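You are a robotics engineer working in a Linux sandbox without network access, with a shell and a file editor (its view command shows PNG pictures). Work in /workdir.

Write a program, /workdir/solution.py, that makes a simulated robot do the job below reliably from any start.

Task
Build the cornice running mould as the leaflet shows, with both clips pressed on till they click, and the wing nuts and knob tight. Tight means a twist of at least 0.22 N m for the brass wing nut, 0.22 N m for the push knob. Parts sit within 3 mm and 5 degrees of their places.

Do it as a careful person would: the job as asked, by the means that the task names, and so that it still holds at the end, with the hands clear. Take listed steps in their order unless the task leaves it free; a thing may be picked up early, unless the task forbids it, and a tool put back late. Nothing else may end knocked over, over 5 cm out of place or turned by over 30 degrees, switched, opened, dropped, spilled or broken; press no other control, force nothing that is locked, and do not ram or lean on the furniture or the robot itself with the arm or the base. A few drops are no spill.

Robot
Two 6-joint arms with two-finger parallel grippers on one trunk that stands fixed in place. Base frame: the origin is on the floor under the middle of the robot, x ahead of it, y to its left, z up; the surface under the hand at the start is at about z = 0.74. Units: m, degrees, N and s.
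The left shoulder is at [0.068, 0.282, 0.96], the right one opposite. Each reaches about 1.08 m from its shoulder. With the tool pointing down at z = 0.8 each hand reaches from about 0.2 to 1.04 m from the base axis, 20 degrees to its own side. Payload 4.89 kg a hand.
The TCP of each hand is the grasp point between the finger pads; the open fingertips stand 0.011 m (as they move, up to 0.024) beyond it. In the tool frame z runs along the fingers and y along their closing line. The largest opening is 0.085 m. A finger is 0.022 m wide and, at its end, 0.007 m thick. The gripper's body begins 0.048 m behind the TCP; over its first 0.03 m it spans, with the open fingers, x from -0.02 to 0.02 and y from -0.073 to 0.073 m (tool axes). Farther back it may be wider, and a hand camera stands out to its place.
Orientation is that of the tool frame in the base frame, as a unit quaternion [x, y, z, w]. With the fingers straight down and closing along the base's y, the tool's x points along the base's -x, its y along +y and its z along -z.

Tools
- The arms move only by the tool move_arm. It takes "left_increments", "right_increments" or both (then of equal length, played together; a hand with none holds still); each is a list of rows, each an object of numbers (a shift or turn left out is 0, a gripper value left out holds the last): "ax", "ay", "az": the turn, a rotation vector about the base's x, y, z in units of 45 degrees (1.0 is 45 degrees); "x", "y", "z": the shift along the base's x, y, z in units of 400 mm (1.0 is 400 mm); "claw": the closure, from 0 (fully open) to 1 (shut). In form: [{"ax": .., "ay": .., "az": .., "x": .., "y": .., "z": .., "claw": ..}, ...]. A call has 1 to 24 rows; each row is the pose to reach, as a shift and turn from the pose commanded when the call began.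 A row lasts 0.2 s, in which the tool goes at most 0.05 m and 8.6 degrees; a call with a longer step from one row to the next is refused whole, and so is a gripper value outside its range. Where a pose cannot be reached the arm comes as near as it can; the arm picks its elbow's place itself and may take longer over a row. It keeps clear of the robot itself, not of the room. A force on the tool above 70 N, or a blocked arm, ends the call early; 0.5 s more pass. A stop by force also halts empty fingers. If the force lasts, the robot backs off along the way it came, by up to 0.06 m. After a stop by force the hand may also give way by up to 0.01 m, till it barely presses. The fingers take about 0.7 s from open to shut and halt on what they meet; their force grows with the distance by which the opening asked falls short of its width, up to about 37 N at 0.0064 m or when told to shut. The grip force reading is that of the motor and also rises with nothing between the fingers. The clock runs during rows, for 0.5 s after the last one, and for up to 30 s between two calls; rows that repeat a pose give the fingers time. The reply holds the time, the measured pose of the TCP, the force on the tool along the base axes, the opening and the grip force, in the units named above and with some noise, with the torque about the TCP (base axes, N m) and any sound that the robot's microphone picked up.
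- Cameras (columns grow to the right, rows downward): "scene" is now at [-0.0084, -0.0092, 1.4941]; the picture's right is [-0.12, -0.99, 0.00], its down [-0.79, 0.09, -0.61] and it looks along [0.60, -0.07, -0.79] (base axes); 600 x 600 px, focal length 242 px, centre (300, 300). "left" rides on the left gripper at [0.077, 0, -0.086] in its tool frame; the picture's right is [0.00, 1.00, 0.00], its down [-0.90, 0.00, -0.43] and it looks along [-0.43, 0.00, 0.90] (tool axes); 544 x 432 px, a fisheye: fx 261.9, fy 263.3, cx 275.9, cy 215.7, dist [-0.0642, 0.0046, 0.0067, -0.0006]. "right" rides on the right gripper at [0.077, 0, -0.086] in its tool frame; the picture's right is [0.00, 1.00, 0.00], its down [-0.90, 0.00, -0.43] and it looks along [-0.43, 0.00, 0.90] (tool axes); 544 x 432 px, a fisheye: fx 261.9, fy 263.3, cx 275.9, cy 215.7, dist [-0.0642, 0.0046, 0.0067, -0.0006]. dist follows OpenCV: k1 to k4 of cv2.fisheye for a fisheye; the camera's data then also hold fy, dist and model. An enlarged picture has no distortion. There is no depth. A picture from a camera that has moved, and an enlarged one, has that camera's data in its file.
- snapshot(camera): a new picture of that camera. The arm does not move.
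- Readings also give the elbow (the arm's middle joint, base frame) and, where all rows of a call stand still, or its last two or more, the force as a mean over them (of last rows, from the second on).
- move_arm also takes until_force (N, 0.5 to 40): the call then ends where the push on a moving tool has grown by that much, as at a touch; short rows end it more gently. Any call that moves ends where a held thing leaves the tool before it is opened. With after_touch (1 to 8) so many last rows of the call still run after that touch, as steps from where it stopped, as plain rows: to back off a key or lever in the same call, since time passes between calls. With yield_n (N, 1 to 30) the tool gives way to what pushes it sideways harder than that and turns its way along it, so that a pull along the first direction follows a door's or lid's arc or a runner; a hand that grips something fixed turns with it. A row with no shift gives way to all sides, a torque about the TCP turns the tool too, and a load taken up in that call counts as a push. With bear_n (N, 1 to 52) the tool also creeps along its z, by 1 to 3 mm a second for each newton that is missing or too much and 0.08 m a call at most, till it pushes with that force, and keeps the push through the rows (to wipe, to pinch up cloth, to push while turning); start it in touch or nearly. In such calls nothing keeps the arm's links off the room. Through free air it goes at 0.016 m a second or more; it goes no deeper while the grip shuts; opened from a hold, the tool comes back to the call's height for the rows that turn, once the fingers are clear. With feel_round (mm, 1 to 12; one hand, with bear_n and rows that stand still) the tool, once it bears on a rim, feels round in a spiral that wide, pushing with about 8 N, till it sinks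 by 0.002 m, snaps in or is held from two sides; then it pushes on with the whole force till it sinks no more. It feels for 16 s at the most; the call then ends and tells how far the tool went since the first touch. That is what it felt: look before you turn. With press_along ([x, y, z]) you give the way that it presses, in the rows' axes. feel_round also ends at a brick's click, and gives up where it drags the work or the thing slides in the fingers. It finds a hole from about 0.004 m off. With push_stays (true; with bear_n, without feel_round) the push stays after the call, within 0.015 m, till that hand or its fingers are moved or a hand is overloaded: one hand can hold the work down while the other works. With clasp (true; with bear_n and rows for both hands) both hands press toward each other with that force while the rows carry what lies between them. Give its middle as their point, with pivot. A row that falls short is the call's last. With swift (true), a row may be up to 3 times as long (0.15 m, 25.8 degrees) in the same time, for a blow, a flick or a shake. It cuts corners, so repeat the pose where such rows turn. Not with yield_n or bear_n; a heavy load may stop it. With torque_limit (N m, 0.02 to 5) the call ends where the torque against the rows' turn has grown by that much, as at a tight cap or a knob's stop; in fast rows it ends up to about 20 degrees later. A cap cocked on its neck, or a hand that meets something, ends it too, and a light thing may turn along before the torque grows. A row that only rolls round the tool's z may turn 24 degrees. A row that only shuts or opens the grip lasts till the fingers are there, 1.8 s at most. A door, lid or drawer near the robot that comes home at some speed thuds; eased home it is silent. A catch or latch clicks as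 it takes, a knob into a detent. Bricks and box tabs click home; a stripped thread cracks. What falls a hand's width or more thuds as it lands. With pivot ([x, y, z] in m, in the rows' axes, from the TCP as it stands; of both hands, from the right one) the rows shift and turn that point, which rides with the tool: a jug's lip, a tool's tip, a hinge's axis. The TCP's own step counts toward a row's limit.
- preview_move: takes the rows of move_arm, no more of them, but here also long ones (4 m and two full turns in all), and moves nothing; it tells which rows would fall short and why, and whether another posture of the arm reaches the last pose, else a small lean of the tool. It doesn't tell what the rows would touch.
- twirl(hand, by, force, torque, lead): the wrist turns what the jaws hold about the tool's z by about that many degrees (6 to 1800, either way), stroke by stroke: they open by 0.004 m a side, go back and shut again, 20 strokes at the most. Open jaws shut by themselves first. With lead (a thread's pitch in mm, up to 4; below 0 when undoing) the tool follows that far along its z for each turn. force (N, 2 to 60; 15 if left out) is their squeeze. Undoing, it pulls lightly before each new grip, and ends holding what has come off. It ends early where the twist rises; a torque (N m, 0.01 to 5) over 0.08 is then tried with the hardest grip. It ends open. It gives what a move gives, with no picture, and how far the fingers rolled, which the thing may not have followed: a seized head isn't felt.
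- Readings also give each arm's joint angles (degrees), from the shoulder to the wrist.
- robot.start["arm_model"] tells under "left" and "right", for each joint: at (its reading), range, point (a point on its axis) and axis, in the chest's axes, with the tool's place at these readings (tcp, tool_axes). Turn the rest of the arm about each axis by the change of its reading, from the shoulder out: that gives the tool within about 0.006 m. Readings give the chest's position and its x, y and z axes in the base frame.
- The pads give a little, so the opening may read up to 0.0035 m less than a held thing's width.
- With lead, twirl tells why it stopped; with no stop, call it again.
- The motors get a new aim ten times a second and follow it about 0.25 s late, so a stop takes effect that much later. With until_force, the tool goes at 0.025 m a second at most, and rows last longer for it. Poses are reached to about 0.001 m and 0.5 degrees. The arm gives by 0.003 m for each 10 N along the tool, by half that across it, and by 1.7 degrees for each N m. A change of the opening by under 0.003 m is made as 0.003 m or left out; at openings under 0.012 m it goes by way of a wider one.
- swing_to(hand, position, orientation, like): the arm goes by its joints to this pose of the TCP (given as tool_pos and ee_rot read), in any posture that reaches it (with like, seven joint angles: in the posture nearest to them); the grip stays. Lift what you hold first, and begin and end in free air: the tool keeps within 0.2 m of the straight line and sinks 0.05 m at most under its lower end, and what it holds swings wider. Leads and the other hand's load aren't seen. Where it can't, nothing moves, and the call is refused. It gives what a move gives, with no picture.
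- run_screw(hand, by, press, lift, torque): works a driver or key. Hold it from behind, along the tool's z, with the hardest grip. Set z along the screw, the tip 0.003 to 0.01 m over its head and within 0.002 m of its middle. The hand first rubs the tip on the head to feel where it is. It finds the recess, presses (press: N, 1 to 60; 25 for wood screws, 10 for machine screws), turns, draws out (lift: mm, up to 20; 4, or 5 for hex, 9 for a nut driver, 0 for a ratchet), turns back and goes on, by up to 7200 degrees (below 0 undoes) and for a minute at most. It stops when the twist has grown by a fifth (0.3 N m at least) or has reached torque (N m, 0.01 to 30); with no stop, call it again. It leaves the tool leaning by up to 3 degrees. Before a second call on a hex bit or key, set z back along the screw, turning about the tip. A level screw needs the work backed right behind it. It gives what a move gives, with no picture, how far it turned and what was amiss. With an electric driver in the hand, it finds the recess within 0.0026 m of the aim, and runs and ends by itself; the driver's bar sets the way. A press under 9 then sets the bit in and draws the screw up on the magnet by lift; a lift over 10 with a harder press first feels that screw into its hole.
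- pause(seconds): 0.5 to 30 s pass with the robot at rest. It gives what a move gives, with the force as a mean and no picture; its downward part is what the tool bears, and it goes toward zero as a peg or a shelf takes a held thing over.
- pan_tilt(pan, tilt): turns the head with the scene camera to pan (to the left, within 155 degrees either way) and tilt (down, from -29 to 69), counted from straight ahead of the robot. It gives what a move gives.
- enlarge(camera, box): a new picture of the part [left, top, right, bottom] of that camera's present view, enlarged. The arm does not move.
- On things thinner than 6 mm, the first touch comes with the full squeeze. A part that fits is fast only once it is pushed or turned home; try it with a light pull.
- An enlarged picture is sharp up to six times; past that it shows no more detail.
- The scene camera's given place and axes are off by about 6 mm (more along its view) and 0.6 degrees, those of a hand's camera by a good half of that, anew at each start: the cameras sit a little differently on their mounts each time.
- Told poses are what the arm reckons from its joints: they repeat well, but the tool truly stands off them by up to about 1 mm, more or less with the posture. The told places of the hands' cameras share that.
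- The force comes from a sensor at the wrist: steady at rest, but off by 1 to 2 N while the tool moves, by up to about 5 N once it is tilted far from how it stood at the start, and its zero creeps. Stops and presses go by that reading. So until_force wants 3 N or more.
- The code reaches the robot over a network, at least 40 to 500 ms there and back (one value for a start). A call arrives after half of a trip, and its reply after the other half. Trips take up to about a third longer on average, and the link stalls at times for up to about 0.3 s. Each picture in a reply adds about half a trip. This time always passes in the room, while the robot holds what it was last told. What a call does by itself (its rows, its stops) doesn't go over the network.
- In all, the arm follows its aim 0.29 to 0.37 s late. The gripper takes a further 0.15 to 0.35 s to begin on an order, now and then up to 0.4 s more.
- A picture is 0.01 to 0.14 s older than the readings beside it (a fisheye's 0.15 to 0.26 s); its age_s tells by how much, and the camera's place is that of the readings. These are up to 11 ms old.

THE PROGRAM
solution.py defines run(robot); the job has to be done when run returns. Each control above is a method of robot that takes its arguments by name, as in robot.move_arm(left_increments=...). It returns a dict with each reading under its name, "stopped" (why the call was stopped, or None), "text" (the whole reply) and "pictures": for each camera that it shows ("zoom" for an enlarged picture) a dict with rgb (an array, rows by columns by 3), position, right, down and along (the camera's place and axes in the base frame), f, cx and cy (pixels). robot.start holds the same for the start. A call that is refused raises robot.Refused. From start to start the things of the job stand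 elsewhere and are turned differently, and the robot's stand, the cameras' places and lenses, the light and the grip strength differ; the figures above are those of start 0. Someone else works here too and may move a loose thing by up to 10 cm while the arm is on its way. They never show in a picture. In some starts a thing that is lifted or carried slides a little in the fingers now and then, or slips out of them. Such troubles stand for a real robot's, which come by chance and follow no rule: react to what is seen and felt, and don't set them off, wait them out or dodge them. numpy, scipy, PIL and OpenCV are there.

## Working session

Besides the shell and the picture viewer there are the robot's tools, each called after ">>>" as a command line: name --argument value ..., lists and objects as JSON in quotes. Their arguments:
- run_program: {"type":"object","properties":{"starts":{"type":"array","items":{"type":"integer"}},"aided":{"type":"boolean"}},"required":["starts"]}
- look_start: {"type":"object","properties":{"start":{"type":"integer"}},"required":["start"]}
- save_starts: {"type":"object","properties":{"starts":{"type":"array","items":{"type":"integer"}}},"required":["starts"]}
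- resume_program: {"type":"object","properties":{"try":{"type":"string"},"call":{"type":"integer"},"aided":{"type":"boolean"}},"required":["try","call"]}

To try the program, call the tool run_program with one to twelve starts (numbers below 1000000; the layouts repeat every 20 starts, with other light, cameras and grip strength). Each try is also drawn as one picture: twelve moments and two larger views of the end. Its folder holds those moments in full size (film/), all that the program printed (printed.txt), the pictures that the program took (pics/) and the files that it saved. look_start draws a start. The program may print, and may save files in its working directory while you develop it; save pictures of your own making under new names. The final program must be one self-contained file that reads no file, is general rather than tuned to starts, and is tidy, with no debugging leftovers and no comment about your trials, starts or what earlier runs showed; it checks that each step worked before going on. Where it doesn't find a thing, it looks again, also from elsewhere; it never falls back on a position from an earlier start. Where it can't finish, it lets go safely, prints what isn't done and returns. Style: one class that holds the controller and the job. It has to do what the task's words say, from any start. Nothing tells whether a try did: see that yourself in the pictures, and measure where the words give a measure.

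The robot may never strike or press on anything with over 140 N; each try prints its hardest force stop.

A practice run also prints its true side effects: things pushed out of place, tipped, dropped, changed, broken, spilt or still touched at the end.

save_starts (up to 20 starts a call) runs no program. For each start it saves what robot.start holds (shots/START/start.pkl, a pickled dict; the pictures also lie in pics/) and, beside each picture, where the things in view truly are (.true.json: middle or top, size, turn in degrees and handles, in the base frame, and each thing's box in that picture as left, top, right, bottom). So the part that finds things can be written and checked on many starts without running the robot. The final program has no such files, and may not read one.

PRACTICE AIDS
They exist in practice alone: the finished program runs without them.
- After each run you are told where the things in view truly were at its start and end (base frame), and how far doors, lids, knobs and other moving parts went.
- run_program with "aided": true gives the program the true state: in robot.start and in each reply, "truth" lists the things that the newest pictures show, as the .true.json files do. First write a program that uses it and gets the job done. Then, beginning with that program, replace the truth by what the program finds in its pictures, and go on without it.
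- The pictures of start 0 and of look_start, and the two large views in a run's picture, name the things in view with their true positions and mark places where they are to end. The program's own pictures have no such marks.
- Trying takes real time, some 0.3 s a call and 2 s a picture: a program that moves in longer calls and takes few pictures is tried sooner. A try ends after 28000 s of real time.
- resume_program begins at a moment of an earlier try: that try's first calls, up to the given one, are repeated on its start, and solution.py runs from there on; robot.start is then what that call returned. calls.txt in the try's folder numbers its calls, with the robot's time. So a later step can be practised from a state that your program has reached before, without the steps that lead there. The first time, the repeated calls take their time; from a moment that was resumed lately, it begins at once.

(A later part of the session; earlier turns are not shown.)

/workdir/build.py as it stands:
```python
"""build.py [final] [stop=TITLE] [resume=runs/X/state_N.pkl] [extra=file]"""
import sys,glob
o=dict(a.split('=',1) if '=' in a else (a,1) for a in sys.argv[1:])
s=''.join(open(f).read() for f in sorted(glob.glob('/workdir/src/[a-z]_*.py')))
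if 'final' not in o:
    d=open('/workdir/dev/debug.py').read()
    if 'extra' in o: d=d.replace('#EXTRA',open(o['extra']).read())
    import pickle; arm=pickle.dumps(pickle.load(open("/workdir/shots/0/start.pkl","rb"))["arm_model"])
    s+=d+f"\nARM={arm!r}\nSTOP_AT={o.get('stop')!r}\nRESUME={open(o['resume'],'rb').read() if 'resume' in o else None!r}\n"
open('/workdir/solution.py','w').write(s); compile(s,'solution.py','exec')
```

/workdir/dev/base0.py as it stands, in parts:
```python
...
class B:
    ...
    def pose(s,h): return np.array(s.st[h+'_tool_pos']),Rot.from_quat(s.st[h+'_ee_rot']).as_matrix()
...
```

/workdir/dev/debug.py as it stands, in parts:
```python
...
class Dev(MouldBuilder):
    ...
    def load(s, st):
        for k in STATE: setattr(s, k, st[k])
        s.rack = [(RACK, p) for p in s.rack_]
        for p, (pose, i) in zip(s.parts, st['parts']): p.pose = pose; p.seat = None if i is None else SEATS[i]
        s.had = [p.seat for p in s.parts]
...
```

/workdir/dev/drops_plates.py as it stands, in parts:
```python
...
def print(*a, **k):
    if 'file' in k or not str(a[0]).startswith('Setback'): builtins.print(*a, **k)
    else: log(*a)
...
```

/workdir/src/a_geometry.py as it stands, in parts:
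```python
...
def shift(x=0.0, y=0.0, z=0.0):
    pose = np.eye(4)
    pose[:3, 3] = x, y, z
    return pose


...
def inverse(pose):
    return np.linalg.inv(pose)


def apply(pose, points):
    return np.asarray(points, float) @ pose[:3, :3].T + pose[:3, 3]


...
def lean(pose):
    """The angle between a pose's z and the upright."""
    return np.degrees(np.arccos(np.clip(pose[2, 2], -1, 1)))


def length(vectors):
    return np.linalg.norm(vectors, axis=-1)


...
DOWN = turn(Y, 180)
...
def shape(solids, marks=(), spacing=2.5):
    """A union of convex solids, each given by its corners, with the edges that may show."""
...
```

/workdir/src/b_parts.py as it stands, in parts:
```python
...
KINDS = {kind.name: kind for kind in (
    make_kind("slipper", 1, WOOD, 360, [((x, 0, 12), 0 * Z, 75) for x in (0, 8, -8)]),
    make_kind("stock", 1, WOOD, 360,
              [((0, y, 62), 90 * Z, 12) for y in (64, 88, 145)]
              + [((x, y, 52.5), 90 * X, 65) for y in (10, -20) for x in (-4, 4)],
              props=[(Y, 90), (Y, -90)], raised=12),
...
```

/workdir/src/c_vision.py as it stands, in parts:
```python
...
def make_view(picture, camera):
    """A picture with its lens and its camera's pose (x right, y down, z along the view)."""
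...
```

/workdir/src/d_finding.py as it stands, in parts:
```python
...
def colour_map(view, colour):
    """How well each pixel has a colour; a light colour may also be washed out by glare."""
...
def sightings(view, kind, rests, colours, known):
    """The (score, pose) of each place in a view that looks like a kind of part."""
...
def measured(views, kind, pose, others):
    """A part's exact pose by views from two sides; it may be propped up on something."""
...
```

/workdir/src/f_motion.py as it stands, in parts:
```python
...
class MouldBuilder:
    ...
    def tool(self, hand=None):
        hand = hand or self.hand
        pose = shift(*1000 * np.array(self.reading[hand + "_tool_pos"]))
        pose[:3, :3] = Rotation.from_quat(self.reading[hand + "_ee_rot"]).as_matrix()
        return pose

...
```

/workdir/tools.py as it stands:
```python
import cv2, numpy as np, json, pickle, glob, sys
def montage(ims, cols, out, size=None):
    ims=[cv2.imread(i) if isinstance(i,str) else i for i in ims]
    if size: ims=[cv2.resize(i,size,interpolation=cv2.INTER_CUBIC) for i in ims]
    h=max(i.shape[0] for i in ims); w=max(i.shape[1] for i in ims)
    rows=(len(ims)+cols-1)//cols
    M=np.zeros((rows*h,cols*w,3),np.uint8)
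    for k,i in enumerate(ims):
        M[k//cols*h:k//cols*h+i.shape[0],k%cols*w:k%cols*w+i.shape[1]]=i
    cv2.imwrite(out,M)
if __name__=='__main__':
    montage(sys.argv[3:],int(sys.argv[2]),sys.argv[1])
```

>>> run_program --starts '[80,81,82,83,84,85,86,87,88,89]'

```text
start 80: the program ran to its end; ended at 1222 s after 750 calls; force stops 0; side effects: none; picture: runs/032_start80/film.png
truly, at the start (base frame, m): mould slipper middle [0.294, 0.014, 0.8], turned 108.0 degrees; cheek block middle [0.273, -0.335, 0.76], turned 43.0 degrees; cheek block middle [0.621, -0.211, 0.76], turned -87.0 degrees; mould stock middle [0.435, 0.21, 0.811], turned -90.0 degrees; zinc cornice profile middle [0.435, 0.27, 0.794], turned -90.0 degrees; packing piece middle [0.37, 0.33, 0.805], turned -90.0 degrees; red pillar middle [0.469, 0.115, 0.751], turned -89.0 degrees; brace middle [0.528, -0.132, 0.745], turned -91.0 degrees; green pillar middle [0.411, -0.312, 0.777], turned 41.0 degrees; brace middle [0.408, 0.037, 0.745], turned -87.0 degrees; saddle clip middle [0.594, 0.039, 0.751], turned -83.0 degrees; saddle clip middle [0.49, 0.066, 0.751], turned -89.0 degrees; brass wing nut middle [0.52, -0.294, 0.75], turned -23.0 degrees; brass wing nut middle [0.497, -0.378, 0.75], turned -128.0 degrees; push knob middle [0.587, -0.036, 0.763], turned 154.0 degrees; running mould leaflet middle [0.764, 0.042, 0.873], turned -87.0 degrees
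truly, at the end (base frame, m): mould slipper middle [0.282, -0.028, 0.8], turned -97.0 degrees; cheek block middle [0.284, -0.006, 0.78], turned 83.0 degrees; cheek block middle [0.277, -0.061, 0.78], turned -97.0 degrees; mould stock middle [0.346, -0.035, 0.8], turned -97.0 degrees; zinc cornice profile middle [0.345, -0.043, 0.782], turned -97.0 degrees; packing piece middle [0.28, -0.042, 0.793], turned -97.0 degrees; red pillar middle [0.296, 0.086, 0.792], turned -102.0 degrees; brace middle [0.346, 0.022, 0.83], turned -52.0 degrees; green pillar middle [0.267, -0.143, 0.797], turned 4.0 degrees; brace middle [0.331, -0.091, 0.84], turned -141.0 degrees; saddle clip middle [0.448, -0.05, 0.822], turned -98.0 degrees; saddle clip middle [0.35, -0.037, 0.822], turned -97.0 degrees; brass wing nut middle [0.296, 0.086, 0.845], turned -63.0 degrees; brass wing nut middle [0.267, -0.142, 0.855], turned -62.0 degrees; push knob middle [0.396, -0.042, 0.868], turned 123.0 degrees; running mould leaflet middle [0.764, 0.042, 0.873], turned -87.0 degrees
Setback: the mould is not where it was.
The mould is built.

start 81: the program ran to its end; ended at 1363 s after 730 calls; force stops 0; side effects: none; picture: runs/032_start81/film.png
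truly, at the start (base frame, m): mould slipper middle [0.386, -0.009, 0.8], turned 82.0 degrees; cheek block middle [0.277, 0.063, 0.76], turned -156.0 degrees; cheek block middle [0.266, -0.098, 0.76], turned 145.0 degrees; mould stock middle [0.435, 0.21, 0.811], turned -90.0 degrees; zinc cornice profile middle [0.435, 0.27, 0.794], turned -90.0 degrees; packing piece middle [0.37, 0.33, 0.805], turned -90.0 degrees; red pillar middle [0.516, 0.135, 0.772], turned 74.0 degrees; brace middle [0.543, -0.026, 0.745], turned 80.0 degrees; green pillar middle [0.462, -0.4, 0.777], turned 46.0 degrees; brace middle [0.583, -0.327, 0.745], turned 1.0 degrees; saddle clip middle [0.578, 0.146, 0.751], turned -7.0 degrees; saddle clip middle [0.255, 0.191, 0.751], turned -47.0 degrees; brass wing nut middle [0.388, -0.356, 0.75], turned 61.0 degrees; brass wing nut middle [0.243, -0.29, 0.75], turned -15.0 degrees; push knob middle [0.586, -0.381, 0.763], turned 92.0 degrees; running mould leaflet middle [0.722, 0.034, 0.873], turned -92.0 degrees
truly, at the end (base frame, m): mould slipper middle [0.325, 0.015, 0.8], turned -60.0 degrees; cheek block middle [0.342, -0.013, 0.78], turned -60.0 degrees; cheek block middle [0.314, 0.034, 0.78], turned 120.0 degrees; mould stock middle [0.381, 0.048, 0.799], turned -60.0 degrees; zinc cornice profile middle [0.385, 0.041, 0.782], turned -60.0 degrees; packing piece middle [0.332, 0.004, 0.793], turned -60.0 degrees; red pillar middle [0.268, 0.116, 0.792], turned -3.0 degrees; brace middle [0.346, 0.094, 0.83], turned 165.0 degrees; green pillar middle [0.382, -0.085, 0.797], turned 103.0 degrees; brace middle [0.404, -0.006, 0.84], turned 75.0 degrees; saddle clip middle [0.471, 0.098, 0.822], turned 119.0 degrees; saddle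 clip middle [0.385, 0.049, 0.822], turned 120.0 degrees; brass wing nut middle [0.382, -0.085, 0.855], turned 33.0 degrees; brass wing nut middle [0.268, 0.115, 0.845], turned 125.0 degrees; push knob middle [0.424, 0.073, 0.868], turned 104.0 degrees; running mould leaflet middle [0.722, 0.034, 0.873], turned -92.0 degrees
The mould is built.

start 82: the program ran to its end; ended at 1313 s after 764 calls; force stops 0; side effects: none; picture: runs/032_start82/film.png
truly, at the start (base frame, m): mould slipper middle [0.342, 0.085, 0.8], turned 93.0 degrees; cheek block middle [0.282, -0.135, 0.76], turned 32.0 degrees; cheek block middle [0.327, -0.276, 0.76], turned -37.0 degrees; mould stock middle [0.435, 0.26, 0.811], turned -90.0 degrees; zinc cornice profile middle [0.435, 0.32, 0.794], turned -90.0 degrees; packing piece middle [0.37, 0.38, 0.805], turned -90.0 degrees; red pillar middle [0.406, -0.01, 0.763], turned -42.0 degrees; brace middle [0.457, -0.092, 0.745], turned 95.0 degrees; green pillar middle [0.58, -0.185, 0.777], turned -59.0 degrees; brace middle [0.543, -0.058, 0.745], turned -76.0 degrees; saddle clip middle [0.488, 0.099, 0.751], turned -93.0 degrees; saddle clip middle [0.245, 0.182, 0.751], turned 58.0 degrees; brass wing nut middle [0.533, -0.241, 0.75], turned -46.0 degrees; brass wing nut middle [0.249, -0.38, 0.75], turned 69.0 degrees; push knob middle [0.411, -0.272, 0.763], turned 140.0 degrees; running mould leaflet middle [0.728, 0.108, 0.873], turned -80.0 degrees
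truly, at the end (base frame, m): mould slipper middle [0.28, -0.044, 0.8], turned -91.0 degrees; cheek block middle [0.279, -0.077, 0.78], turned -91.0 degrees; cheek block middle [0.28, -0.022, 0.78], turned -91.0 degrees; mould stock middle [0.345, -0.044, 0.8], turned -91.0 degrees; zinc cornice profile middle [0.344, -0.052, 0.782], turned -91.0 degrees; packing piece middle [0.28, -0.058, 0.793], turned -91.0 degrees; red pillar middle [0.282, 0.071, 0.792], turned -39.0 degrees; brace middle [0.336, -0.102, 0.84], turned 44.0 degrees; green pillar middle [0.278, -0.159, 0.797], turned -27.0 degrees; brace middle [0.338, 0.013, 0.83], turned -46.0 degrees; saddle clip middle [0.448, -0.048, 0.822], turned -91.0 degrees; saddle clip middle [0.349, -0.046, 0.822], turned 89.0 degrees; brass wing nut middle [0.282, 0.071, 0.845], turned -59.0 degrees; brass wing nut middle [0.278, -0.159, 0.855], turned -58.0 degrees; push knob middle [0.395, -0.045, 0.868], turned 103.0 degrees; running mould leaflet middle [0.728, 0.108, 0.873], turned -80.0 degrees
The mould is built.

start 83: the program ran to its end; ended at 1684 s after 828 calls; force stops 0; side effects: none; picture: runs/032_start83/film.png
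truly, at the start (base frame, m): mould slipper middle [0.287, 0.119, 0.8], turned -104.0 degrees; cheek block middle [0.457, 0.197, 0.76], turned -121.0 degrees; cheek block middle [0.474, -0.331, 0.76], turned 71.0 degrees; mould stock middle [0.435, 0.31, 0.811], turned -90.0 degrees; zinc cornice profile middle [0.435, 0.37, 0.794], turned -90.0 degrees; packing piece middle [0.37, 0.43, 0.805], turned -90.0 degrees; red pillar middle [0.553, -0.037, 0.772], turned 168.0 degrees; brace middle [0.46, -0.167, 0.745], turned 79.0 degrees; green pillar middle [0.581, -0.235, 0.777], turned 167.0 degrees; brace middle [0.571, -0.189, 0.745], turned -121.0 degrees; saddle clip middle [0.609, 0.194, 0.751], turned -68.0 degrees; saddle clip middle [0.524, 0.124, 0.751], turned -152.0 degrees; brass wing nut middle [0.314, -0.137, 0.75], turned 91.0 degrees; brass wing nut middle [0.456, 0.093, 0.75], turned 143.0 degrees; push knob middle [0.295, -0.272, 0.763], turned -159.0 degrees; carton leaflet middle [0.769, -0.525, 0.873], turned -90.0 degrees
truly, at the end (base frame, m): mould slipper middle [0.282, 0.0, 0.8], turned -90.0 degrees; cheek block middle [0.282, 0.022, 0.78], turned -90.0 degrees; cheek block middle [0.282, -0.033, 0.78], turned 91.0 degrees; mould stock middle [0.347, 0.001, 0.799], turned -90.0 degrees; zinc cornice profile middle [0.346, -0.007, 0.782], turned -89.0 degrees; packing piece middle [0.282, -0.014, 0.793], turned -89.0 degrees; red pillar middle [0.281, 0.115, 0.792], turned 143.0 degrees; brace middle [0.339, 0.058, 0.83], turned 135.0 degrees; green pillar middle [0.282, -0.115, 0.797], turned -158.0 degrees; brace middle [0.34, -0.057, 0.84], turned -134.0 degrees; saddle clip middle [0.45, 0.0, 0.822], turned -90.0 degrees;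 saddle clip middle [0.351, 0.0, 0.822], turned -89.0 degrees; brass wing nut middle [0.282, -0.115, 0.855], turned 127.0 degrees; brass wing nut middle [0.281, 0.115, 0.845], turned -174.0 degrees; push knob middle [0.397, 0.001, 0.868], turned -144.0 degrees; running mould leaflet middle [0.774, 0.087, 0.873], turned -91.0 degrees
Setback: the cheek block slipped out of the fingers.
Setback: the cheek block slipped out of the fingers.
Setback: the clip slipped out of the fingers.
The mould is built.

start 84: the program ran to its end; ended at 1481 s after 748 calls; force stops 0; side effects: none; picture: runs/032_start84/film.png
truly, at the start (base frame, m): mould slipper middle [0.365, 0.053, 0.8], turned -92.0 degrees; cheek block middle [0.249, -0.12, 0.76], turned -90.0 degrees; cheek block middle [0.293, -0.264, 0.76], turned 79.0 degrees; mould stock middle [0.435, 0.26, 0.811], turned -90.0 degrees; zinc cornice profile middle [0.435, 0.32, 0.794], turned -90.0 degrees; packing piece middle [0.37, 0.38, 0.805], turned -90.0 degrees; red pillar middle [0.413, -0.242, 0.772], turned -149.0 degrees; brace middle [0.474, -0.094, 0.745], turned -89.0 degrees; green pillar middle [0.592, 0.037, 0.777], turned 128.0 degrees; brace middle [0.582, -0.094, 0.745], turned -102.0 degrees; saddle clip middle [0.528, 0.109, 0.751], turned 82.0 degrees; saddle clip middle [0.529, 0.036, 0.751], turned -116.0 degrees; brass wing nut middle [0.27, 0.064, 0.75], turned 178.0 degrees; brass wing nut middle [0.233, -0.024, 0.75], turned 116.0 degrees; push knob middle [0.359, -0.192, 0.763], turned 113.0 degrees; running mould leaflet middle [0.745, 0.124, 0.873], turned -89.0 degrees
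truly, at the end (base frame, m): mould slipper middle [0.365, 0.054, 0.8], turned -92.0 degrees; cheek block middle [0.365, 0.075, 0.78], turned -92.0 degrees; cheek block middle [0.364, 0.02, 0.78], turned -92.0 degrees; mould stock middle [0.429, 0.051, 0.799], turned -93.0 degrees; zinc cornice profile middle [0.429, 0.043, 0.782], turned -92.0 degrees; packing piece middle [0.364, 0.04, 0.793], turned -92.0 degrees; red pillar middle [0.369, 0.169, 0.792], turned 170.0 degrees; brace middle [0.42, -0.006, 0.84], turned -137.0 degrees; green pillar middle [0.361, -0.061, 0.797], turned 161.0 degrees; brace middle [0.424, 0.108, 0.83], turned -47.0 degrees; saddle clip middle [0.433, 0.05, 0.822], turned 88.0 degrees; saddle clip middle [0.532, 0.045, 0.822], turned -93.0 degrees; brass wing nut middle [0.369, 0.168, 0.845], turned 126.0 degrees; brass wing nut middle [0.361, -0.061, 0.855], turned 5.0 degrees; push knob middle [0.479, 0.049, 0.868], turned 128.0 degrees; running mould leaflet middle [0.745, 0.124, 0.873], turned -89.0 degrees
The mould is built.

start 85: the program ran to its end; ended at 1224 s after 739 calls; force stops 0; side effects: none; picture: runs/032_start85/film.png
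truly, at the start (base frame, m): mould slipper middle [0.363, 0.078, 0.8], turned -84.0 degrees; cheek block middle [0.363, -0.289, 0.76], turned -110.0 degrees; cheek block middle [0.496, -0.024, 0.76], turned -90.0 degrees; mould stock middle [0.435, 0.26, 0.811], turned -90.0 degrees; zinc cornice profile middle [0.435, 0.32, 0.794], turned -90.0 degrees; packing piece middle [0.37, 0.38, 0.805], turned -90.0 degrees; red pillar middle [0.286, -0.104, 0.772], turned 172.0 degrees; brace middle [0.556, 0.15, 0.745], turned -141.0 degrees; green pillar middle [0.621, 0.112, 0.777], turned 176.0 degrees; brace middle [0.577, -0.263, 0.745], turned -89.0 degrees; saddle clip middle [0.455, 0.025, 0.751], turned -131.0 degrees; saddle clip middle [0.234, 0.12, 0.751], turned 38.0 degrees; brass wing nut middle [0.27, -0.341, 0.75], turned 143.0 degrees; brass wing nut middle [0.483, -0.255, 0.75], turned -26.0 degrees; push knob middle [0.256, -0.009, 0.763], turned -87.0 degrees; running mould leaflet middle [0.764, 0.024, 0.873], turned -93.0 degrees
truly, at the end (base frame, m): mould slipper middle [0.357, -0.028, 0.8], turned -120.0 degrees; cheek block middle [0.34, -0.057, 0.78], turned -120.0 degrees; cheek block middle [0.367, -0.009, 0.78], turned -120.0 degrees; mould stock middle [0.413, -0.06, 0.799], turned -120.0 degrees; zinc cornice profile middle [0.409, -0.067, 0.782], turned -120.0 degrees; packing piece middle [0.35, -0.04, 0.793], turned -120.0 degrees; red pillar middle [0.414, 0.071, 0.792], turned 173.0 degrees; brace middle [0.434, -0.007, 0.83], turned 105.0 degrees; green pillar middle [0.299, -0.127, 0.797], turned 142.0 degrees; brace middle [0.378, -0.106, 0.84], turned -165.0 degrees; saddle clip middle [0.501, -0.114, 0.822], turned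 -120.0 degrees; saddle clip middle [0.416, -0.064, 0.822], turned 60.0 degrees; brass wing nut middle [0.299, -0.128, 0.855], turned -55.0 degrees; brass wing nut middle [0.414, 0.071, 0.845], turned 33.0 degrees; push knob middle [0.456, -0.086, 0.868], turned -78.0 degrees; running mould leaflet middle [0.764, 0.024, 0.873], turned -93.0 degrees
The mould is built.

start 86: the program ran to its end; ended at 1660 s after 826 calls; force stops 0; side effects: none; picture: runs/032_start86/film.png
truly, at the start (base frame, m): mould slipper middle [0.441, 0.196, 0.8], turned 4.0 degrees; cheek block middle [0.247, -0.227, 0.76], turned 38.0 degrees; cheek block middle [0.538, -0.169, 0.76], turned -12.0 degrees; mould stock middle [0.435, 0.36, 0.811], turned -90.0 degrees; zinc cornice profile middle [0.435, 0.42, 0.794], turned -90.0 degrees; packing piece middle [0.37, 0.48, 0.805], turned -90.0 degrees; red pillar middle [0.315, -0.066, 0.772], turned -102.0 degrees; brace middle [0.486, 0.001, 0.745], turned -98.0 degrees; green pillar middle [0.228, 0.074, 0.777], turned -99.0 degrees; brace middle [0.55, -0.024, 0.745], turned -95.0 degrees; saddle clip middle [0.226, 0.338, 0.751], turned 83.0 degrees; saddle clip middle [0.377, 0.022, 0.751], turned -156.0 degrees; brass wing nut middle [0.311, 0.037, 0.75], turned 122.0 degrees; brass wing nut middle [0.558, -0.253, 0.75], turned 44.0 degrees; push knob middle [0.332, -0.143, 0.763], turned 96.0 degrees; running mould leaflet middle [0.697, 0.132, 0.873], turned -90.0 degrees
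truly, at the end (base frame, m): mould slipper middle [0.413, 0.196, 0.8], turned -166.0 degrees; cheek block middle [0.381, 0.187, 0.78], turned 14.0 degrees; cheek block middle [0.433, 0.201, 0.78], turned 14.0 degrees; mould stock middle [0.428, 0.133, 0.799], turned -166.0 degrees; zinc cornice profile middle [0.421, 0.131, 0.782], turned -165.0 degrees; packing piece middle [0.399, 0.192, 0.793], turned -165.0 degrees; red pillar middle [0.523, 0.224, 0.792], turned -60.0 degrees; brace middle [0.371, 0.125, 0.84], turned -31.0 degrees; green pillar middle [0.301, 0.167, 0.797], turned -88.0 degrees; brace middle [0.481, 0.155, 0.83], turned 59.0 degrees; saddle clip middle [0.428, 0.129, 0.822], turned 14.0 degrees; saddle clip middle [0.452, 0.033, 0.822], turned -166.0 degrees; brass wing nut middle [0.524, 0.224, 0.845], turned 52.0 degrees; brass wing nut middle [0.301, 0.167, 0.855], turned 48.0 degrees; push knob middle [0.441, 0.085, 0.868], turned 83.0 degrees; running mould leaflet middle [0.697, 0.132, 0.873], turned -90.0 degrees
Setback: the brace slipped out of the fingers.
Setback: the wing nut has turned in the fingers.
The mould is built.

start 87: the program ran to its end; ended at 2616 s after 1175 calls; force stops 0; side effects: none; picture: runs/032_start87/film.png
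truly, at the start (base frame, m): mould slipper middle [0.355, 0.06, 0.8], turned -90.0 degrees; cheek block middle [0.261, -0.071, 0.76], turned 115.0 degrees; cheek block middle [0.265, 0.123, 0.76], turned 23.0 degrees; mould stock middle [0.435, 0.26, 0.811], turned -90.0 degrees; zinc cornice profile middle [0.435, 0.32, 0.794], turned -90.0 degrees; packing piece middle [0.37, 0.38, 0.805], turned -90.0 degrees; red pillar middle [0.534, 0.166, 0.751], turned -4.0 degrees; brace middle [0.532, 0.111, 0.745], turned -2.0 degrees; green pillar middle [0.503, -0.211, 0.777], turned -156.0 degrees; brace middle [0.647, -0.221, 0.745], turned 9.0 degrees; saddle clip middle [0.605, 0.156, 0.751], turned -38.0 degrees; saddle clip middle [0.485, 0.203, 0.751], turned 125.0 degrees; brass wing nut middle [0.575, -0.119, 0.75], turned -76.0 degrees; brass wing nut middle [0.236, -0.304, 0.75], turned -176.0 degrees; push knob middle [0.448, -0.072, 0.763], turned -107.0 degrees; running mould leaflet middle [0.753, 0.102, 0.873], turned -93.0 degrees
truly, at the end (base frame, m): mould slipper middle [0.324, -0.046, 0.8], turned -105.0 degrees; cheek block middle [0.316, -0.078, 0.78], turned 75.0 degrees; cheek block middle [0.33, -0.025, 0.78], turned 74.0 degrees; mould stock middle [0.387, -0.063, 0.799], turned -106.0 degrees; zinc cornice profile middle [0.385, -0.07, 0.782], turned -105.0 degrees; packing piece middle [0.321, -0.059, 0.793], turned -105.0 degrees; red pillar middle [0.355, 0.065, 0.792], turned 99.0 degrees; brace middle [0.395, -0.005, 0.83], turned -60.0 degrees; green pillar middle [0.294, -0.157, 0.797], turned -157.0 degrees; brace middle [0.365, -0.116, 0.84], turned 30.0 degrees; saddle clip middle [0.486, -0.092, 0.822], turned -106.0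 degrees; saddle clip middle [0.391, -0.065, 0.822], turned 75.0 degrees; brass wing nut middle [0.355, 0.065, 0.845], turned -73.0 degrees; brass wing nut middle [0.294, -0.157, 0.855], turned -66.0 degrees; push knob middle [0.436, -0.076, 0.868], turned -94.0 degrees; running mould leaflet middle [0.753, 0.102, 0.873], turned -93.0 degrees
Setback: the wing nut slipped out of the fingers.
Setback: the wing nut could not be moved.
Setback: the wing nut is nowhere to be seen.
Setback: the wing nut could not be moved.
Setback: the fingers did not close on the wing nut.
The mould is built.

start 88: the program ran to its end; ended at 1280 s after 768 calls; force stops 0; side effects: none; picture: runs/032_start88/film.png
truly, at the start (base frame, m): mould slipper middle [0.347, 0.024, 0.8], turned -94.0 degrees; cheek block middle [0.265, -0.376, 0.76], turned -79.0 degrees; cheek block middle [0.535, -0.35, 0.76], turned 26.0 degrees; mould stock middle [0.435, 0.21, 0.811], turned -90.0 degrees; zinc cornice profile middle [0.435, 0.27, 0.794], turned -90.0 degrees; packing piece middle [0.37, 0.33, 0.805], turned -90.0 degrees; red pillar middle [0.536, -0.002, 0.772], turned 80.0 degrees; brace middle [0.586, -0.266, 0.745], turned 177.0 degrees; green pillar middle [0.228, -0.061, 0.777], turned -145.0 degrees; brace middle [0.575, -0.109, 0.745], turned -83.0 degrees; saddle clip middle [0.267, 0.087, 0.751], turned -132.0 degrees; saddle clip middle [0.483, 0.0, 0.751], turned 10.0 degrees; brass wing nut middle [0.435, -0.368, 0.75], turned 26.0 degrees; brass wing nut middle [0.341, -0.147, 0.75], turned -5.0 degrees; push knob middle [0.283, -0.227, 0.763], turned -175.0 degrees; running mould leaflet middle [0.738, 0.071, 0.873], turned -97.0 degrees
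truly, at the end (base frame, m): mould slipper middle [0.324, -0.046, 0.8], turned -105.0 degrees; cheek block middle [0.33, -0.024, 0.78], turned -105.0 degrees; cheek block middle [0.316, -0.077, 0.78], turned 75.0 degrees; mould stock middle [0.387, -0.062, 0.799], turned -105.0 degrees; zinc cornice profile middle [0.385, -0.069, 0.782], turned -105.0 degrees; packing piece middle [0.322, -0.058, 0.793], turned -105.0 degrees; red pillar middle [0.353, 0.065, 0.792], turned 96.0 degrees; brace middle [0.365, -0.115, 0.84], turned -150.0 degrees; green pillar middle [0.295, -0.157, 0.797], turned -157.0 degrees; brace middle [0.395, -0.005, 0.83], turned -60.0 degrees; saddle clip middle [0.39, -0.064, 0.822], turned -105.0 degrees; saddle clip middle [0.486, -0.089, 0.822], turned -105.0 degrees; brass wing nut middle [0.435, -0.368, 0.75], turned 26.0 degrees; brass wing nut middle [0.451, 0.135, 0.75], turned 133.0 degrees; push knob middle [0.283, -0.227, 0.763], turned -175.0 degrees; running mould leaflet middle [0.738, 0.071, 0.873], turned -97.0 degrees
Setback: the brace slipped out of the fingers.
Setback: the wing nut came off its stud.
Setback: the fingers did not close on the wing nut.
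Setback: the fingers did not close on the wing nut.
Setback: the fingers did not close on the wing nut.
Setback: the fingers did not close on the wing nut.
Setback: the fingers did not close on the wing nut.
Setback: the fingers did not close on the wing nut.
Setback: the fingers did not close on the wing nut.
Not done: red side's wing nut, green side's wing nut, knob

start 89: the program ran to its end; ended at 1336 s after 728 calls; force stops 0; side effects: none; picture: runs/032_start89/film.png
truly, at the start (base frame, m): mould slipper middle [0.44, 0.224, 0.8], turned -14.0 degrees; cheek block middle [0.238, 0.148, 0.76], turned 151.0 degrees; cheek block middle [0.355, 0.076, 0.76], turned 49.0 degrees; mould stock middle [0.435, 0.36, 0.811], turned -90.0 degrees; zinc cornice profile middle [0.435, 0.42, 0.794], turned -90.0 degrees; packing piece middle [0.37, 0.48, 0.805], turned -90.0 degrees; red pillar middle [0.557, -0.097, 0.782], turned -78.0 degrees; brace middle [0.491, 0.001, 0.745], turned -87.0 degrees; green pillar middle [0.236, -0.075, 0.777], turned -179.0 degrees; brace middle [0.556, -0.054, 0.745], turned -85.0 degrees; saddle clip middle [0.285, 0.062, 0.751], turned 130.0 degrees; saddle clip middle [0.284, 0.328, 0.751], turned -102.0 degrees; brass wing nut middle [0.458, -0.289, 0.75], turned 162.0 degrees; brass wing nut middle [0.524, -0.249, 0.75], turned -87.0 degrees; push knob middle [0.487, -0.169, 0.763], turned -10.0 degrees; cornice middle [0.47, -0.36, 0.757], turned -6.0 degrees
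truly, at the end (base frame, m): mould slipper middle [0.446, 0.212, 0.8], turned 180.0 degrees; cheek block middle [0.413, 0.212, 0.78], turned -180.0 degrees; cheek block middle [0.467, 0.212, 0.78], turned 0.0 degrees; mould stock middle [0.446, 0.147, 0.799], turned 180.0 degrees; zinc cornice profile middle [0.439, 0.147, 0.782], turned -180.0 degrees; packing piece middle [0.433, 0.212, 0.793], turned -180.0 degrees; red pillar middle [0.56, 0.211, 0.792], turned -53.0 degrees; brace middle [0.389, 0.155, 0.84], turned -45.0 degrees; green pillar middle [0.33, 0.213, 0.797], turned -143.0 degrees; brace middle [0.503, 0.154, 0.83], turned 45.0 degrees; saddle clip middle [0.445, 0.044, 0.822], turned 179.0 degrees; saddle clip middle [0.445, 0.143, 0.822], turned 179.0 degrees; brass wing nut middle [0.331, 0.213, 0.855], turned 124.0 degrees; brass wing nut middle [0.561, 0.211, 0.845], turned -57.0 degrees; push knob middle [0.446, 0.097, 0.868], turned -19.0 degrees; running mould leaflet middle [0.734, 0.187, 0.873], turned -99.0 degrees
truly, parts that move: carton left top flap turns from 90 (shut) to 0 (open) degrees: 0 at the start, 0 to 0 on the way, 0 at the end
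The mould is built.
```

```bash
cd /workdir && cp solution.py tmp/final_032.py && ls runs/032_start88 && ls runs/032_start88/pics | grep png | wc -l && ls runs/032_start88/pics | grep png | tail -75 | tr '\n' ' ' | sed 's/.png//g'; head -c 600 runs/032_start88/printed.txt; echo; cat runs/032_start88/pics/$(ls runs/032_start88/pics | grep json | tail -1) | head -c 700
```

```text
calls.txt
film
film.png
pics
printed.txt
solution.py
254
608_zoom 615_right 625_left 626_zoom 628_left 629_zoom 640_left 641_zoom 643_left 644_zoom 647_left 649_left 650_zoom 652_left 653_zoom 657_left 658_zoom 662_left 663_zoom 674_left 675_zoom 677_left 678_zoom 681_left 683_left 684_zoom 686_left 687_zoom 692_left 693_zoom 696_left 697_zoom 708_left 709_zoom 711_left 712_zoom 715_left 717_left 718_zoom 720_left 721_zoom 725_left 726_zoom 728_left 729_zoom 741_left 742_zoom 744_left 745_zoom 748_left 750_left 751_zoom 753_left 754_zoom 758_left 759_zoom 762_left 763_zoom 775_left 776_zoom 778_left 779_zoom 782_left 784_left 785_zoom 787_left 788_zoom 794_left 795_zoom 797_left 798_zoom 810_left 811_zoom 813_left 814_zoom Setback: the brace slipped out of the fingers.
Setback: the wing nut came off its stud.
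Setback: the fingers did not close on the wing nut.
Setback: the fingers did not close on the wing nut.
Setback: the fingers did not close on the wing nut.
Setback: the fingers did not close on the wing nut.
Setback: the fingers did not close on the wing nut.
Setback: the fingers did not close on the wing nut.
Setback: the fingers did not close on the wing nut.
Not done: red side's wing nut, green side's wing nut, knob

{"position": [0.4594, 0.1557, 0.9253], "right": [-0.8321, 0.5546, 0.0003], "down": [0.5529, 0.8295, -0.0794], "along": [-0.0443, -0.066, -0.9969], "f": 903.7, "cx": 265.6, "cy": 252.9, "age_s": 0.175}
```

```bash
cd /workdir && ls runs/032_start88/pics | grep png | sed 's/.png//' | awk -F_ '$1>545 && $1<630' | tr '\n' ' '; cat > dev/mont.py <<'E'
"""mont.py RUN size id id ... : montage of a run's own pictures"""
import sys,glob,cv2,numpy as np
d,s=sys.argv[1],int(sys.argv[2]); ims=[]
for i in sys.argv[3:]:
    im=cv2.imread(glob.glob(f'/workdir/runs/{d}/pics/{int(i):03d}_*.png')[0]); im=(255*(im/255)**.7).astype('u1')
    im=cv2.resize(im,(s,s*im.shape[0]//im.shape[1]),interpolation=cv2.INTER_AREA); im=np.pad(im,((0,s-len(im)),(0,0),(0,0)))
    cv2.putText(im,i,(4,18),0,.6,(0,255,255),1); ims.append(im)
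n=min(len(ims),1240//s); ims+=[0*ims[0]]*(-len(ims)%n)
cv2.imwrite('/workdir/tmp/o.png',np.vstack([np.hstack(ims[i:i+n]) for i in range(0,len(ims),n)]))
E
python3 dev/mont.py 032_start88 300 626 629 641 644 647 650 653 658
```

```text
547_right 552_right 556_right 557_zoom 559_right 560_zoom 567_right 568_zoom 572_right 573_zoom 583_right 586_left 587_zoom 589_left 590_zoom 604_right 605_zoom 607_right 608_zoom 615_right 625_left 626_zoom 628_left 629_zoom 
```

View /workdir/tmp/o.png

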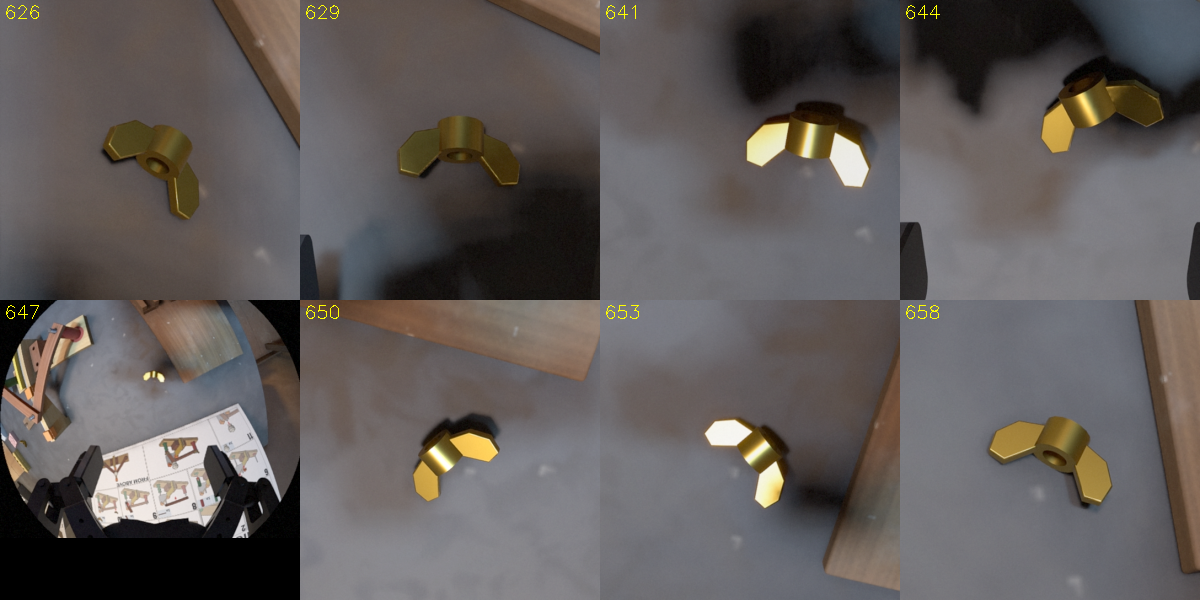

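```bash
cd /workdir && python3 dev/mont.py 032_start88 300 557 560 568 573 583 590 608 615; awk '$1>=520 && $1<=600' runs/032_start88/calls.txt | awk '{printf "%s:%d%s ", $1,$2,substr($4,1,1)}'
```

```text
520:857m 521:858m 522:858s 523:858e 524:860m 525:862m 526:862s 527:863e 528:864m 529:866m 530:868m 531:870m 532:872m 533:874m 534:875m 535:877m 536:880m 537:881s 538:893m 539:896m 540:897s 541:897e 542:901m 543:901s 544:901e 545:915p 546:915p 547:915p 548:916p 549:916p 550:916p 551:920m 552:920p 553:921p 554:921p 555:921p 556:926m 557:926s 558:927e 559:929m 560:929s 561:930e 562:931m 563:935m 564:937m 565:939m 566:944m 567:946m 568:946s 569:948m 570:949m 571:952m 572:953m 573:959m 574:959p 575:959p 576:963m 577:963s 578:964e 579:966m 580:966s 581:967e 582:969m 583:971m 584:973m 585:974m 586:976m 587:977p 588:977p 589:978p 590:978p 591:981m 592:981s 593:982e 594:984m 595:984s 596:985e 597:986m 598:988m 599:988s 600:996m 
```

View /workdir/tmp/o.png

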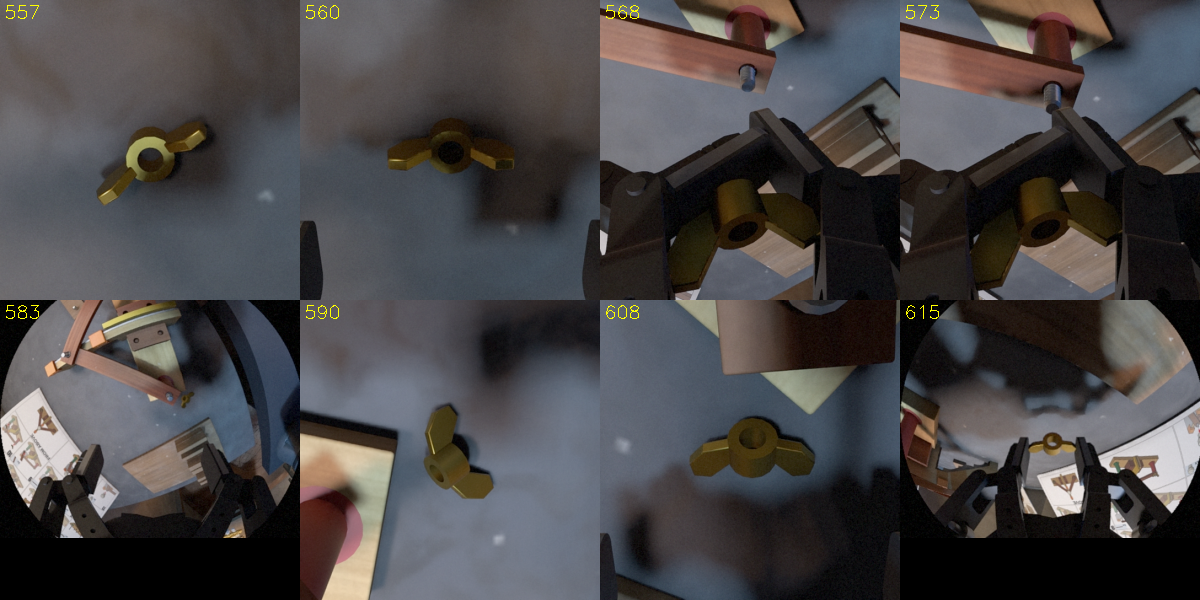

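```bash
cd /workdir && grep -h " take wing nut True" runs/0[12]*/dev.txt | awk '{print int(substr($NF,2))}' | sort -n | uniq -c | tr '\n' ';'; echo; grep -B12 -A4 " take wing nut True o[34]" runs/02[3-9]*/dev.txt | grep "plan wing.*->.*w42\|take wing\|watch_hold\|!!" | sed 's/runs.//; s/.dev.txt//; s/  */ /g' | cut -c1-175 | head -24; python3 dev/mont.py 032_start88 544 559 567
```

```text
      6 15;     99 16;      1 40;     68 41;     15 42;
025_start43-[534 903s] fit#306 watch_hold brace s0.81/0.80 n176 d[-0.1 0. 0. ] r[ 0. -0. 0.1]
025_start43-[534 903s] fit#307 watch_hold brace s0.83/0.82 n174 d[ 0. 0. -0.2] r[ 0. -0.3 -0. ]
025_start43-[542 919s] plan wing nut (406.6,-130.9,12.0 y-125.6 l0.0) -> left c9.2 w42 o64 (406.6,-130.9,37.3 y-35.6 l0.0) (287.8,130.6,120.3 y-61.6 l0.0)
025_start43:[552 937s] take wing nut True o41.5
025_start43-[556 942s] fit#316 watch_hold wing nut s0.75/0.73 n276 d[-0.1 0.6 0. ] r[-0. -0. 1.1]
025_start43-[556 942s] fit#317 watch_hold wing nut s0.79/0.78 n276 d[ 0.1 0.1 -0.2] r[-0. -0. 0.3]
025_start43-[628 1105s] plan wing nut (509.6,70.7,0.0 y129.5 l0.0) -> right c2.4 w42 o64 (509.6,70.7,25.3 y39.5 l0.0) (279.0,-99.3,130.3 y57.7 l0.0)
025_start43:[638 1122s] take wing nut True o41.5
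025_start43-[642 1127s] fit#330 watch_hold wing nut s0.71/0.66 n276 d[-0.7 0.6 0. ] r[-0. -0. 1.4]
025_start43-[642 1127s] fit#331 watch_hold wing nut s0.75/0.73 n278 d[-0.2 0.2 0.3] r[-0. -0. 0.2]
025_start47-[661 1219s] plan wing nut (441.1,-294.4,0.0 y29.6 l0.0) -> right c2.3 w42 o64 (441.1,-294.4,25.3 y-60.4 l0.0) (309.7,40.3,120.3 y60.2 l0.0)
025_start47:[672 1248s] take wing nut True o41.6
025_start47-[676 1255s] fit#382 watch_hold wing nut s0.80/0.78 n270 d[-0.1 0.3 0. ] r[ 0. -0. -0.9]
025_start47-[676 1255s] fit#383 watch_hold wing nut s0.81/0.81 n270 d[-0. 0.1 0. ] r[ 0. -0.1 0. ]
025_start47-[753 1435s] plan wing nut (574.0,-119.2,0.0 y104.0 l0.0) -> right c2.0 w42 o64 (574.0,-119.2,25.3 y14.0 l0.0) (309.7,-191.0,130.3 y30.1 l0.0)
025_start47:[763 1456s] take wing nut True o41.6
025_start47-[779 1482s] plan wing nut (355.5,-272.8,0.0 y-85.6 l0.0) -> right c1.6 w42 o64 (355.5,-272.8,25.3 y4.4 l0.0) (309.7,-191.0,130.3 y30.1 l0.0)
025_start47:[789 1507s] take wing nut True o41.6
025_start47-[793 1511s] fit#420 watch_hold wing nut s0.71/0.70 n272 d[-0.6 -0.1 0. ] r[ 0. -0. -1.]
025_start47-[793 1511s] fit#421 watch_hold wing nut s0.73/0.72 n272 d[-0.1 -0. 0.2] r[ 0. -0.2 -0.1]
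025_start49-[514 885s] plan wing nut (524.3,-251.4,0.0 y-84.8 l0.0) -> right c2.9 w42 o64 (524.3,-251.4,25.3 y5.2 l0.0) (560.7,209.8,120.3 y60.0 l0.0)
025_start49:[524 902s] take wing nut True o41.6
025_start54-[522 868s] fit#274 watch_hold brace s0.73/0.69 n188 d[-0.4 0.1 0. ] r[-0. -0. 0.]
025_start54-[522 868s] fit#275 watch_hold brace s0.82/0.81 n186 d[0.1 0. 0.2] r[-0. -0.4 -0. ]
```

View /workdir/tmp/o.png

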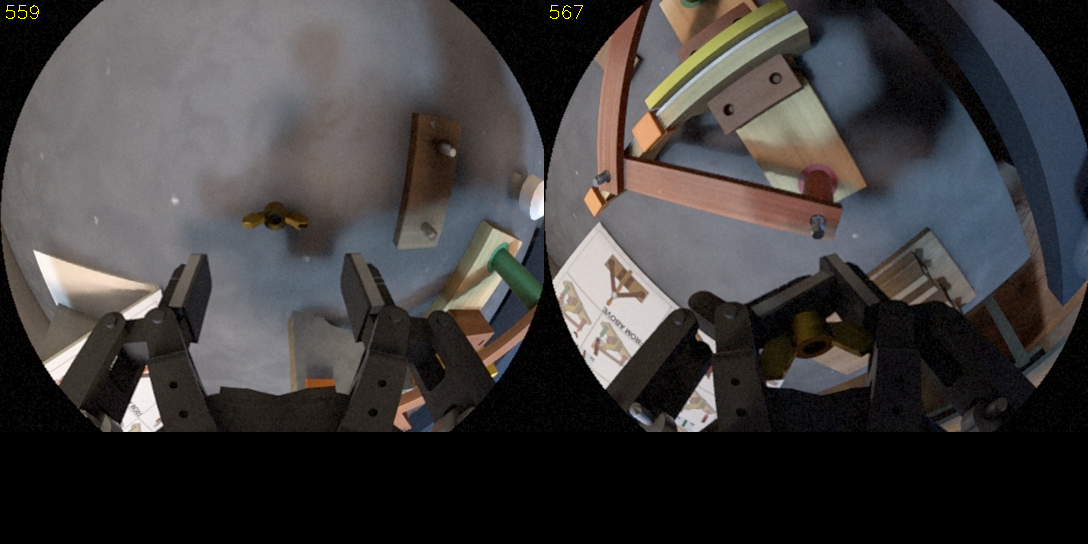

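```bash
cd /workdir && sed -n '/^def make_view/,/^def /p' src/a_geometry.py | head -14; cat > dev/pics.py <<'E'
exec(open('/workdir/dev/lib.py').read())
CAM=shift(77,0,-86); CAM[:3,:3]=Rotation.from_matrix(np.array([[0,1,0],[-.9,0,-.43],[-.43,0,.9]]).T).as_matrix()
def pv(d,i):
    f=glob.glob(f'/workdir/runs/{d}/pics/{i:03d}_*.png')[0]; j=json.load(open(f[:-4]+'.json')); j['rgb']=cv2.imread(f)[...,::-1].copy()
    v=make_view(j,'left'); v.tool=v.pose@inverse(CAM); return v
E
cat > tmp/t.py <<'E'
exec(open('/workdir/dev/pics.py').read())
K=KINDS['wing nut']; d='032_start88'
for a,b in (625,628),(640,643),(657,662),(674,677),(692,696),(725,728),(758,762),(794,797):
    V=[pv(d,i) for i in (a,a+1,b,b+1)]
    S=sorted([s for v in V[::2] for s in sightings(v,K,K.lies,colour_map(v,K.colour),[]) if length(apply(s[1],K.form.middle)-(451,135,750))<40],key=lambda s:-s[0])[:4]
    if not S: print(a,'none'); continue
    r=max((measured(V,K,p,[]) for _,p in S),key=evidence); T=V[2].tool@shift(z=55); L=inverse(r.pose)@T
    print(a,round(r.support,2),round(r.weakest,2),apply(r.pose,K.form.middle),'lean',lean(r.pose).round(),'tool lean',lean(T@DOWN).round(),'y',L[:3,1],'z',L[:3,2],'tip',apply(L,Z*22.3).round(1))
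E
python3 tmp/t.py
```

```text
625 none
640 none
657 none
674 none
692 0.24 0.15 [484.33 128.41 748.  ] lean 90.0 tool lean 45.0 y [ 0.23  0.   -0.97] z [-0.69 -0.71 -0.16] tip [12.2 -2.  -1.3]
725 0.57 0.43 [482.17 130.18 748.  ] lean 90.0 tool lean 45.0 y [ 1.   -0.    0.06] z [ 0.04 -0.71 -0.71] tip [-0.7 -1.7  7.7]
758 0.55 0.46 [464.98 130.27 748.  ] lean 90.0 tool lean 45.0 y [1.   0.   0.05] z [ 0.04 -0.71 -0.71] tip [0.5 1.9 6.6]
794 0.58 0.45 [454.56 147.49 760.  ] lean 90.0 tool lean 0.0 y [ 1.   -0.   -0.01] z [-0. -1. -0.] tip [ -0.2 -21.3  13.3]
```

```bash
cd /workdir && python3 build.py && cat > tmp/t.py <<'E'
import glob,re,collections,numpy as np
S=collections.defaultdict(list)
for d in sorted(glob.glob('runs/02[5-9]_*')+glob.glob('runs/03*')):
    try: L=open(d+'/dev.txt').read()
    except: continue
    G=re.findall(r'\[(\d+) .*watch_hold ([a-z ]+) s([\d.]+)/([\d.]+) n(\d+)',L)
    by=collections.defaultdict(list)
    for c,k,s,w,n in G: by[c,k].append(float(s))
    for (c,k),s in by.items(): S[k].append((max(s),d[5:]+':'+c))
for k,v in S.items():
    v.sort(); print(k,len(v),'med',v[len(v)//2][0],[a for a,b in v[:9]],[b for a,b in v[:2]])
E
python3 tmp/t.py
```

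```text
cheek block 236 med 0.78 [0.51, 0.52, 0.53, 0.54, 0.54, 0.56, 0.57, 0.57, 0.59] ['031_start33:135', '031_start33:142']
stock 105 med 0.8 [0.68, 0.69, 0.7, 0.7, 0.7, 0.7, 0.71, 0.71, 0.72] ['029_start73:194', '030_start24:202']
zinc profile 94 med 0.88 [0.62, 0.66, 0.67, 0.67, 0.67, 0.68, 0.71, 0.73, 0.77] ['028_start63:197', '028_start63:200']
packing piece 124 med 0.84 [0.67, 0.69, 0.7, 0.71, 0.71, 0.72, 0.72, 0.73, 0.74] ['025_start54:309', '025_start54:313']
clip 175 med 0.81 [0.62, 0.62, 0.65, 0.66, 0.67, 0.67, 0.68, 0.68, 0.68] ['026_start55:329', '028_start69:308']
red pillar 102 med 0.79 [0.36, 0.59, 0.61, 0.67, 0.68, 0.68, 0.68, 0.68, 0.68] ['028_start72:296', '028_start59:301']
green pillar 91 med 0.76 [0.64, 0.66, 0.66, 0.68, 0.68, 0.69, 0.69, 0.69, 0.69] ['028_start72:324', '025_start54:443']
brace 334 med 0.86 [0.75, 0.76, 0.76, 0.77, 0.77, 0.77, 0.77, 0.77, 0.77] ['026_start44:977', '026_start44:767']
wing nut 183 med 0.75 [0.5, 0.59, 0.61, 0.63, 0.63, 0.65, 0.66, 0.67, 0.68] ['026_start56:92', '026_start55:559']
knob 66 med 0.75 [0.65, 0.65, 0.66, 0.66, 0.67, 0.68, 0.69, 0.69, 0.7] ['026_start50:646', '026_start56:753']
slipper 37 med 0.71 [0.19, 0.25, 0.41, 0.42, 0.63, 0.65, 0.67, 0.67, 0.68] ['031_start32:49', '025_start52:52']
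```

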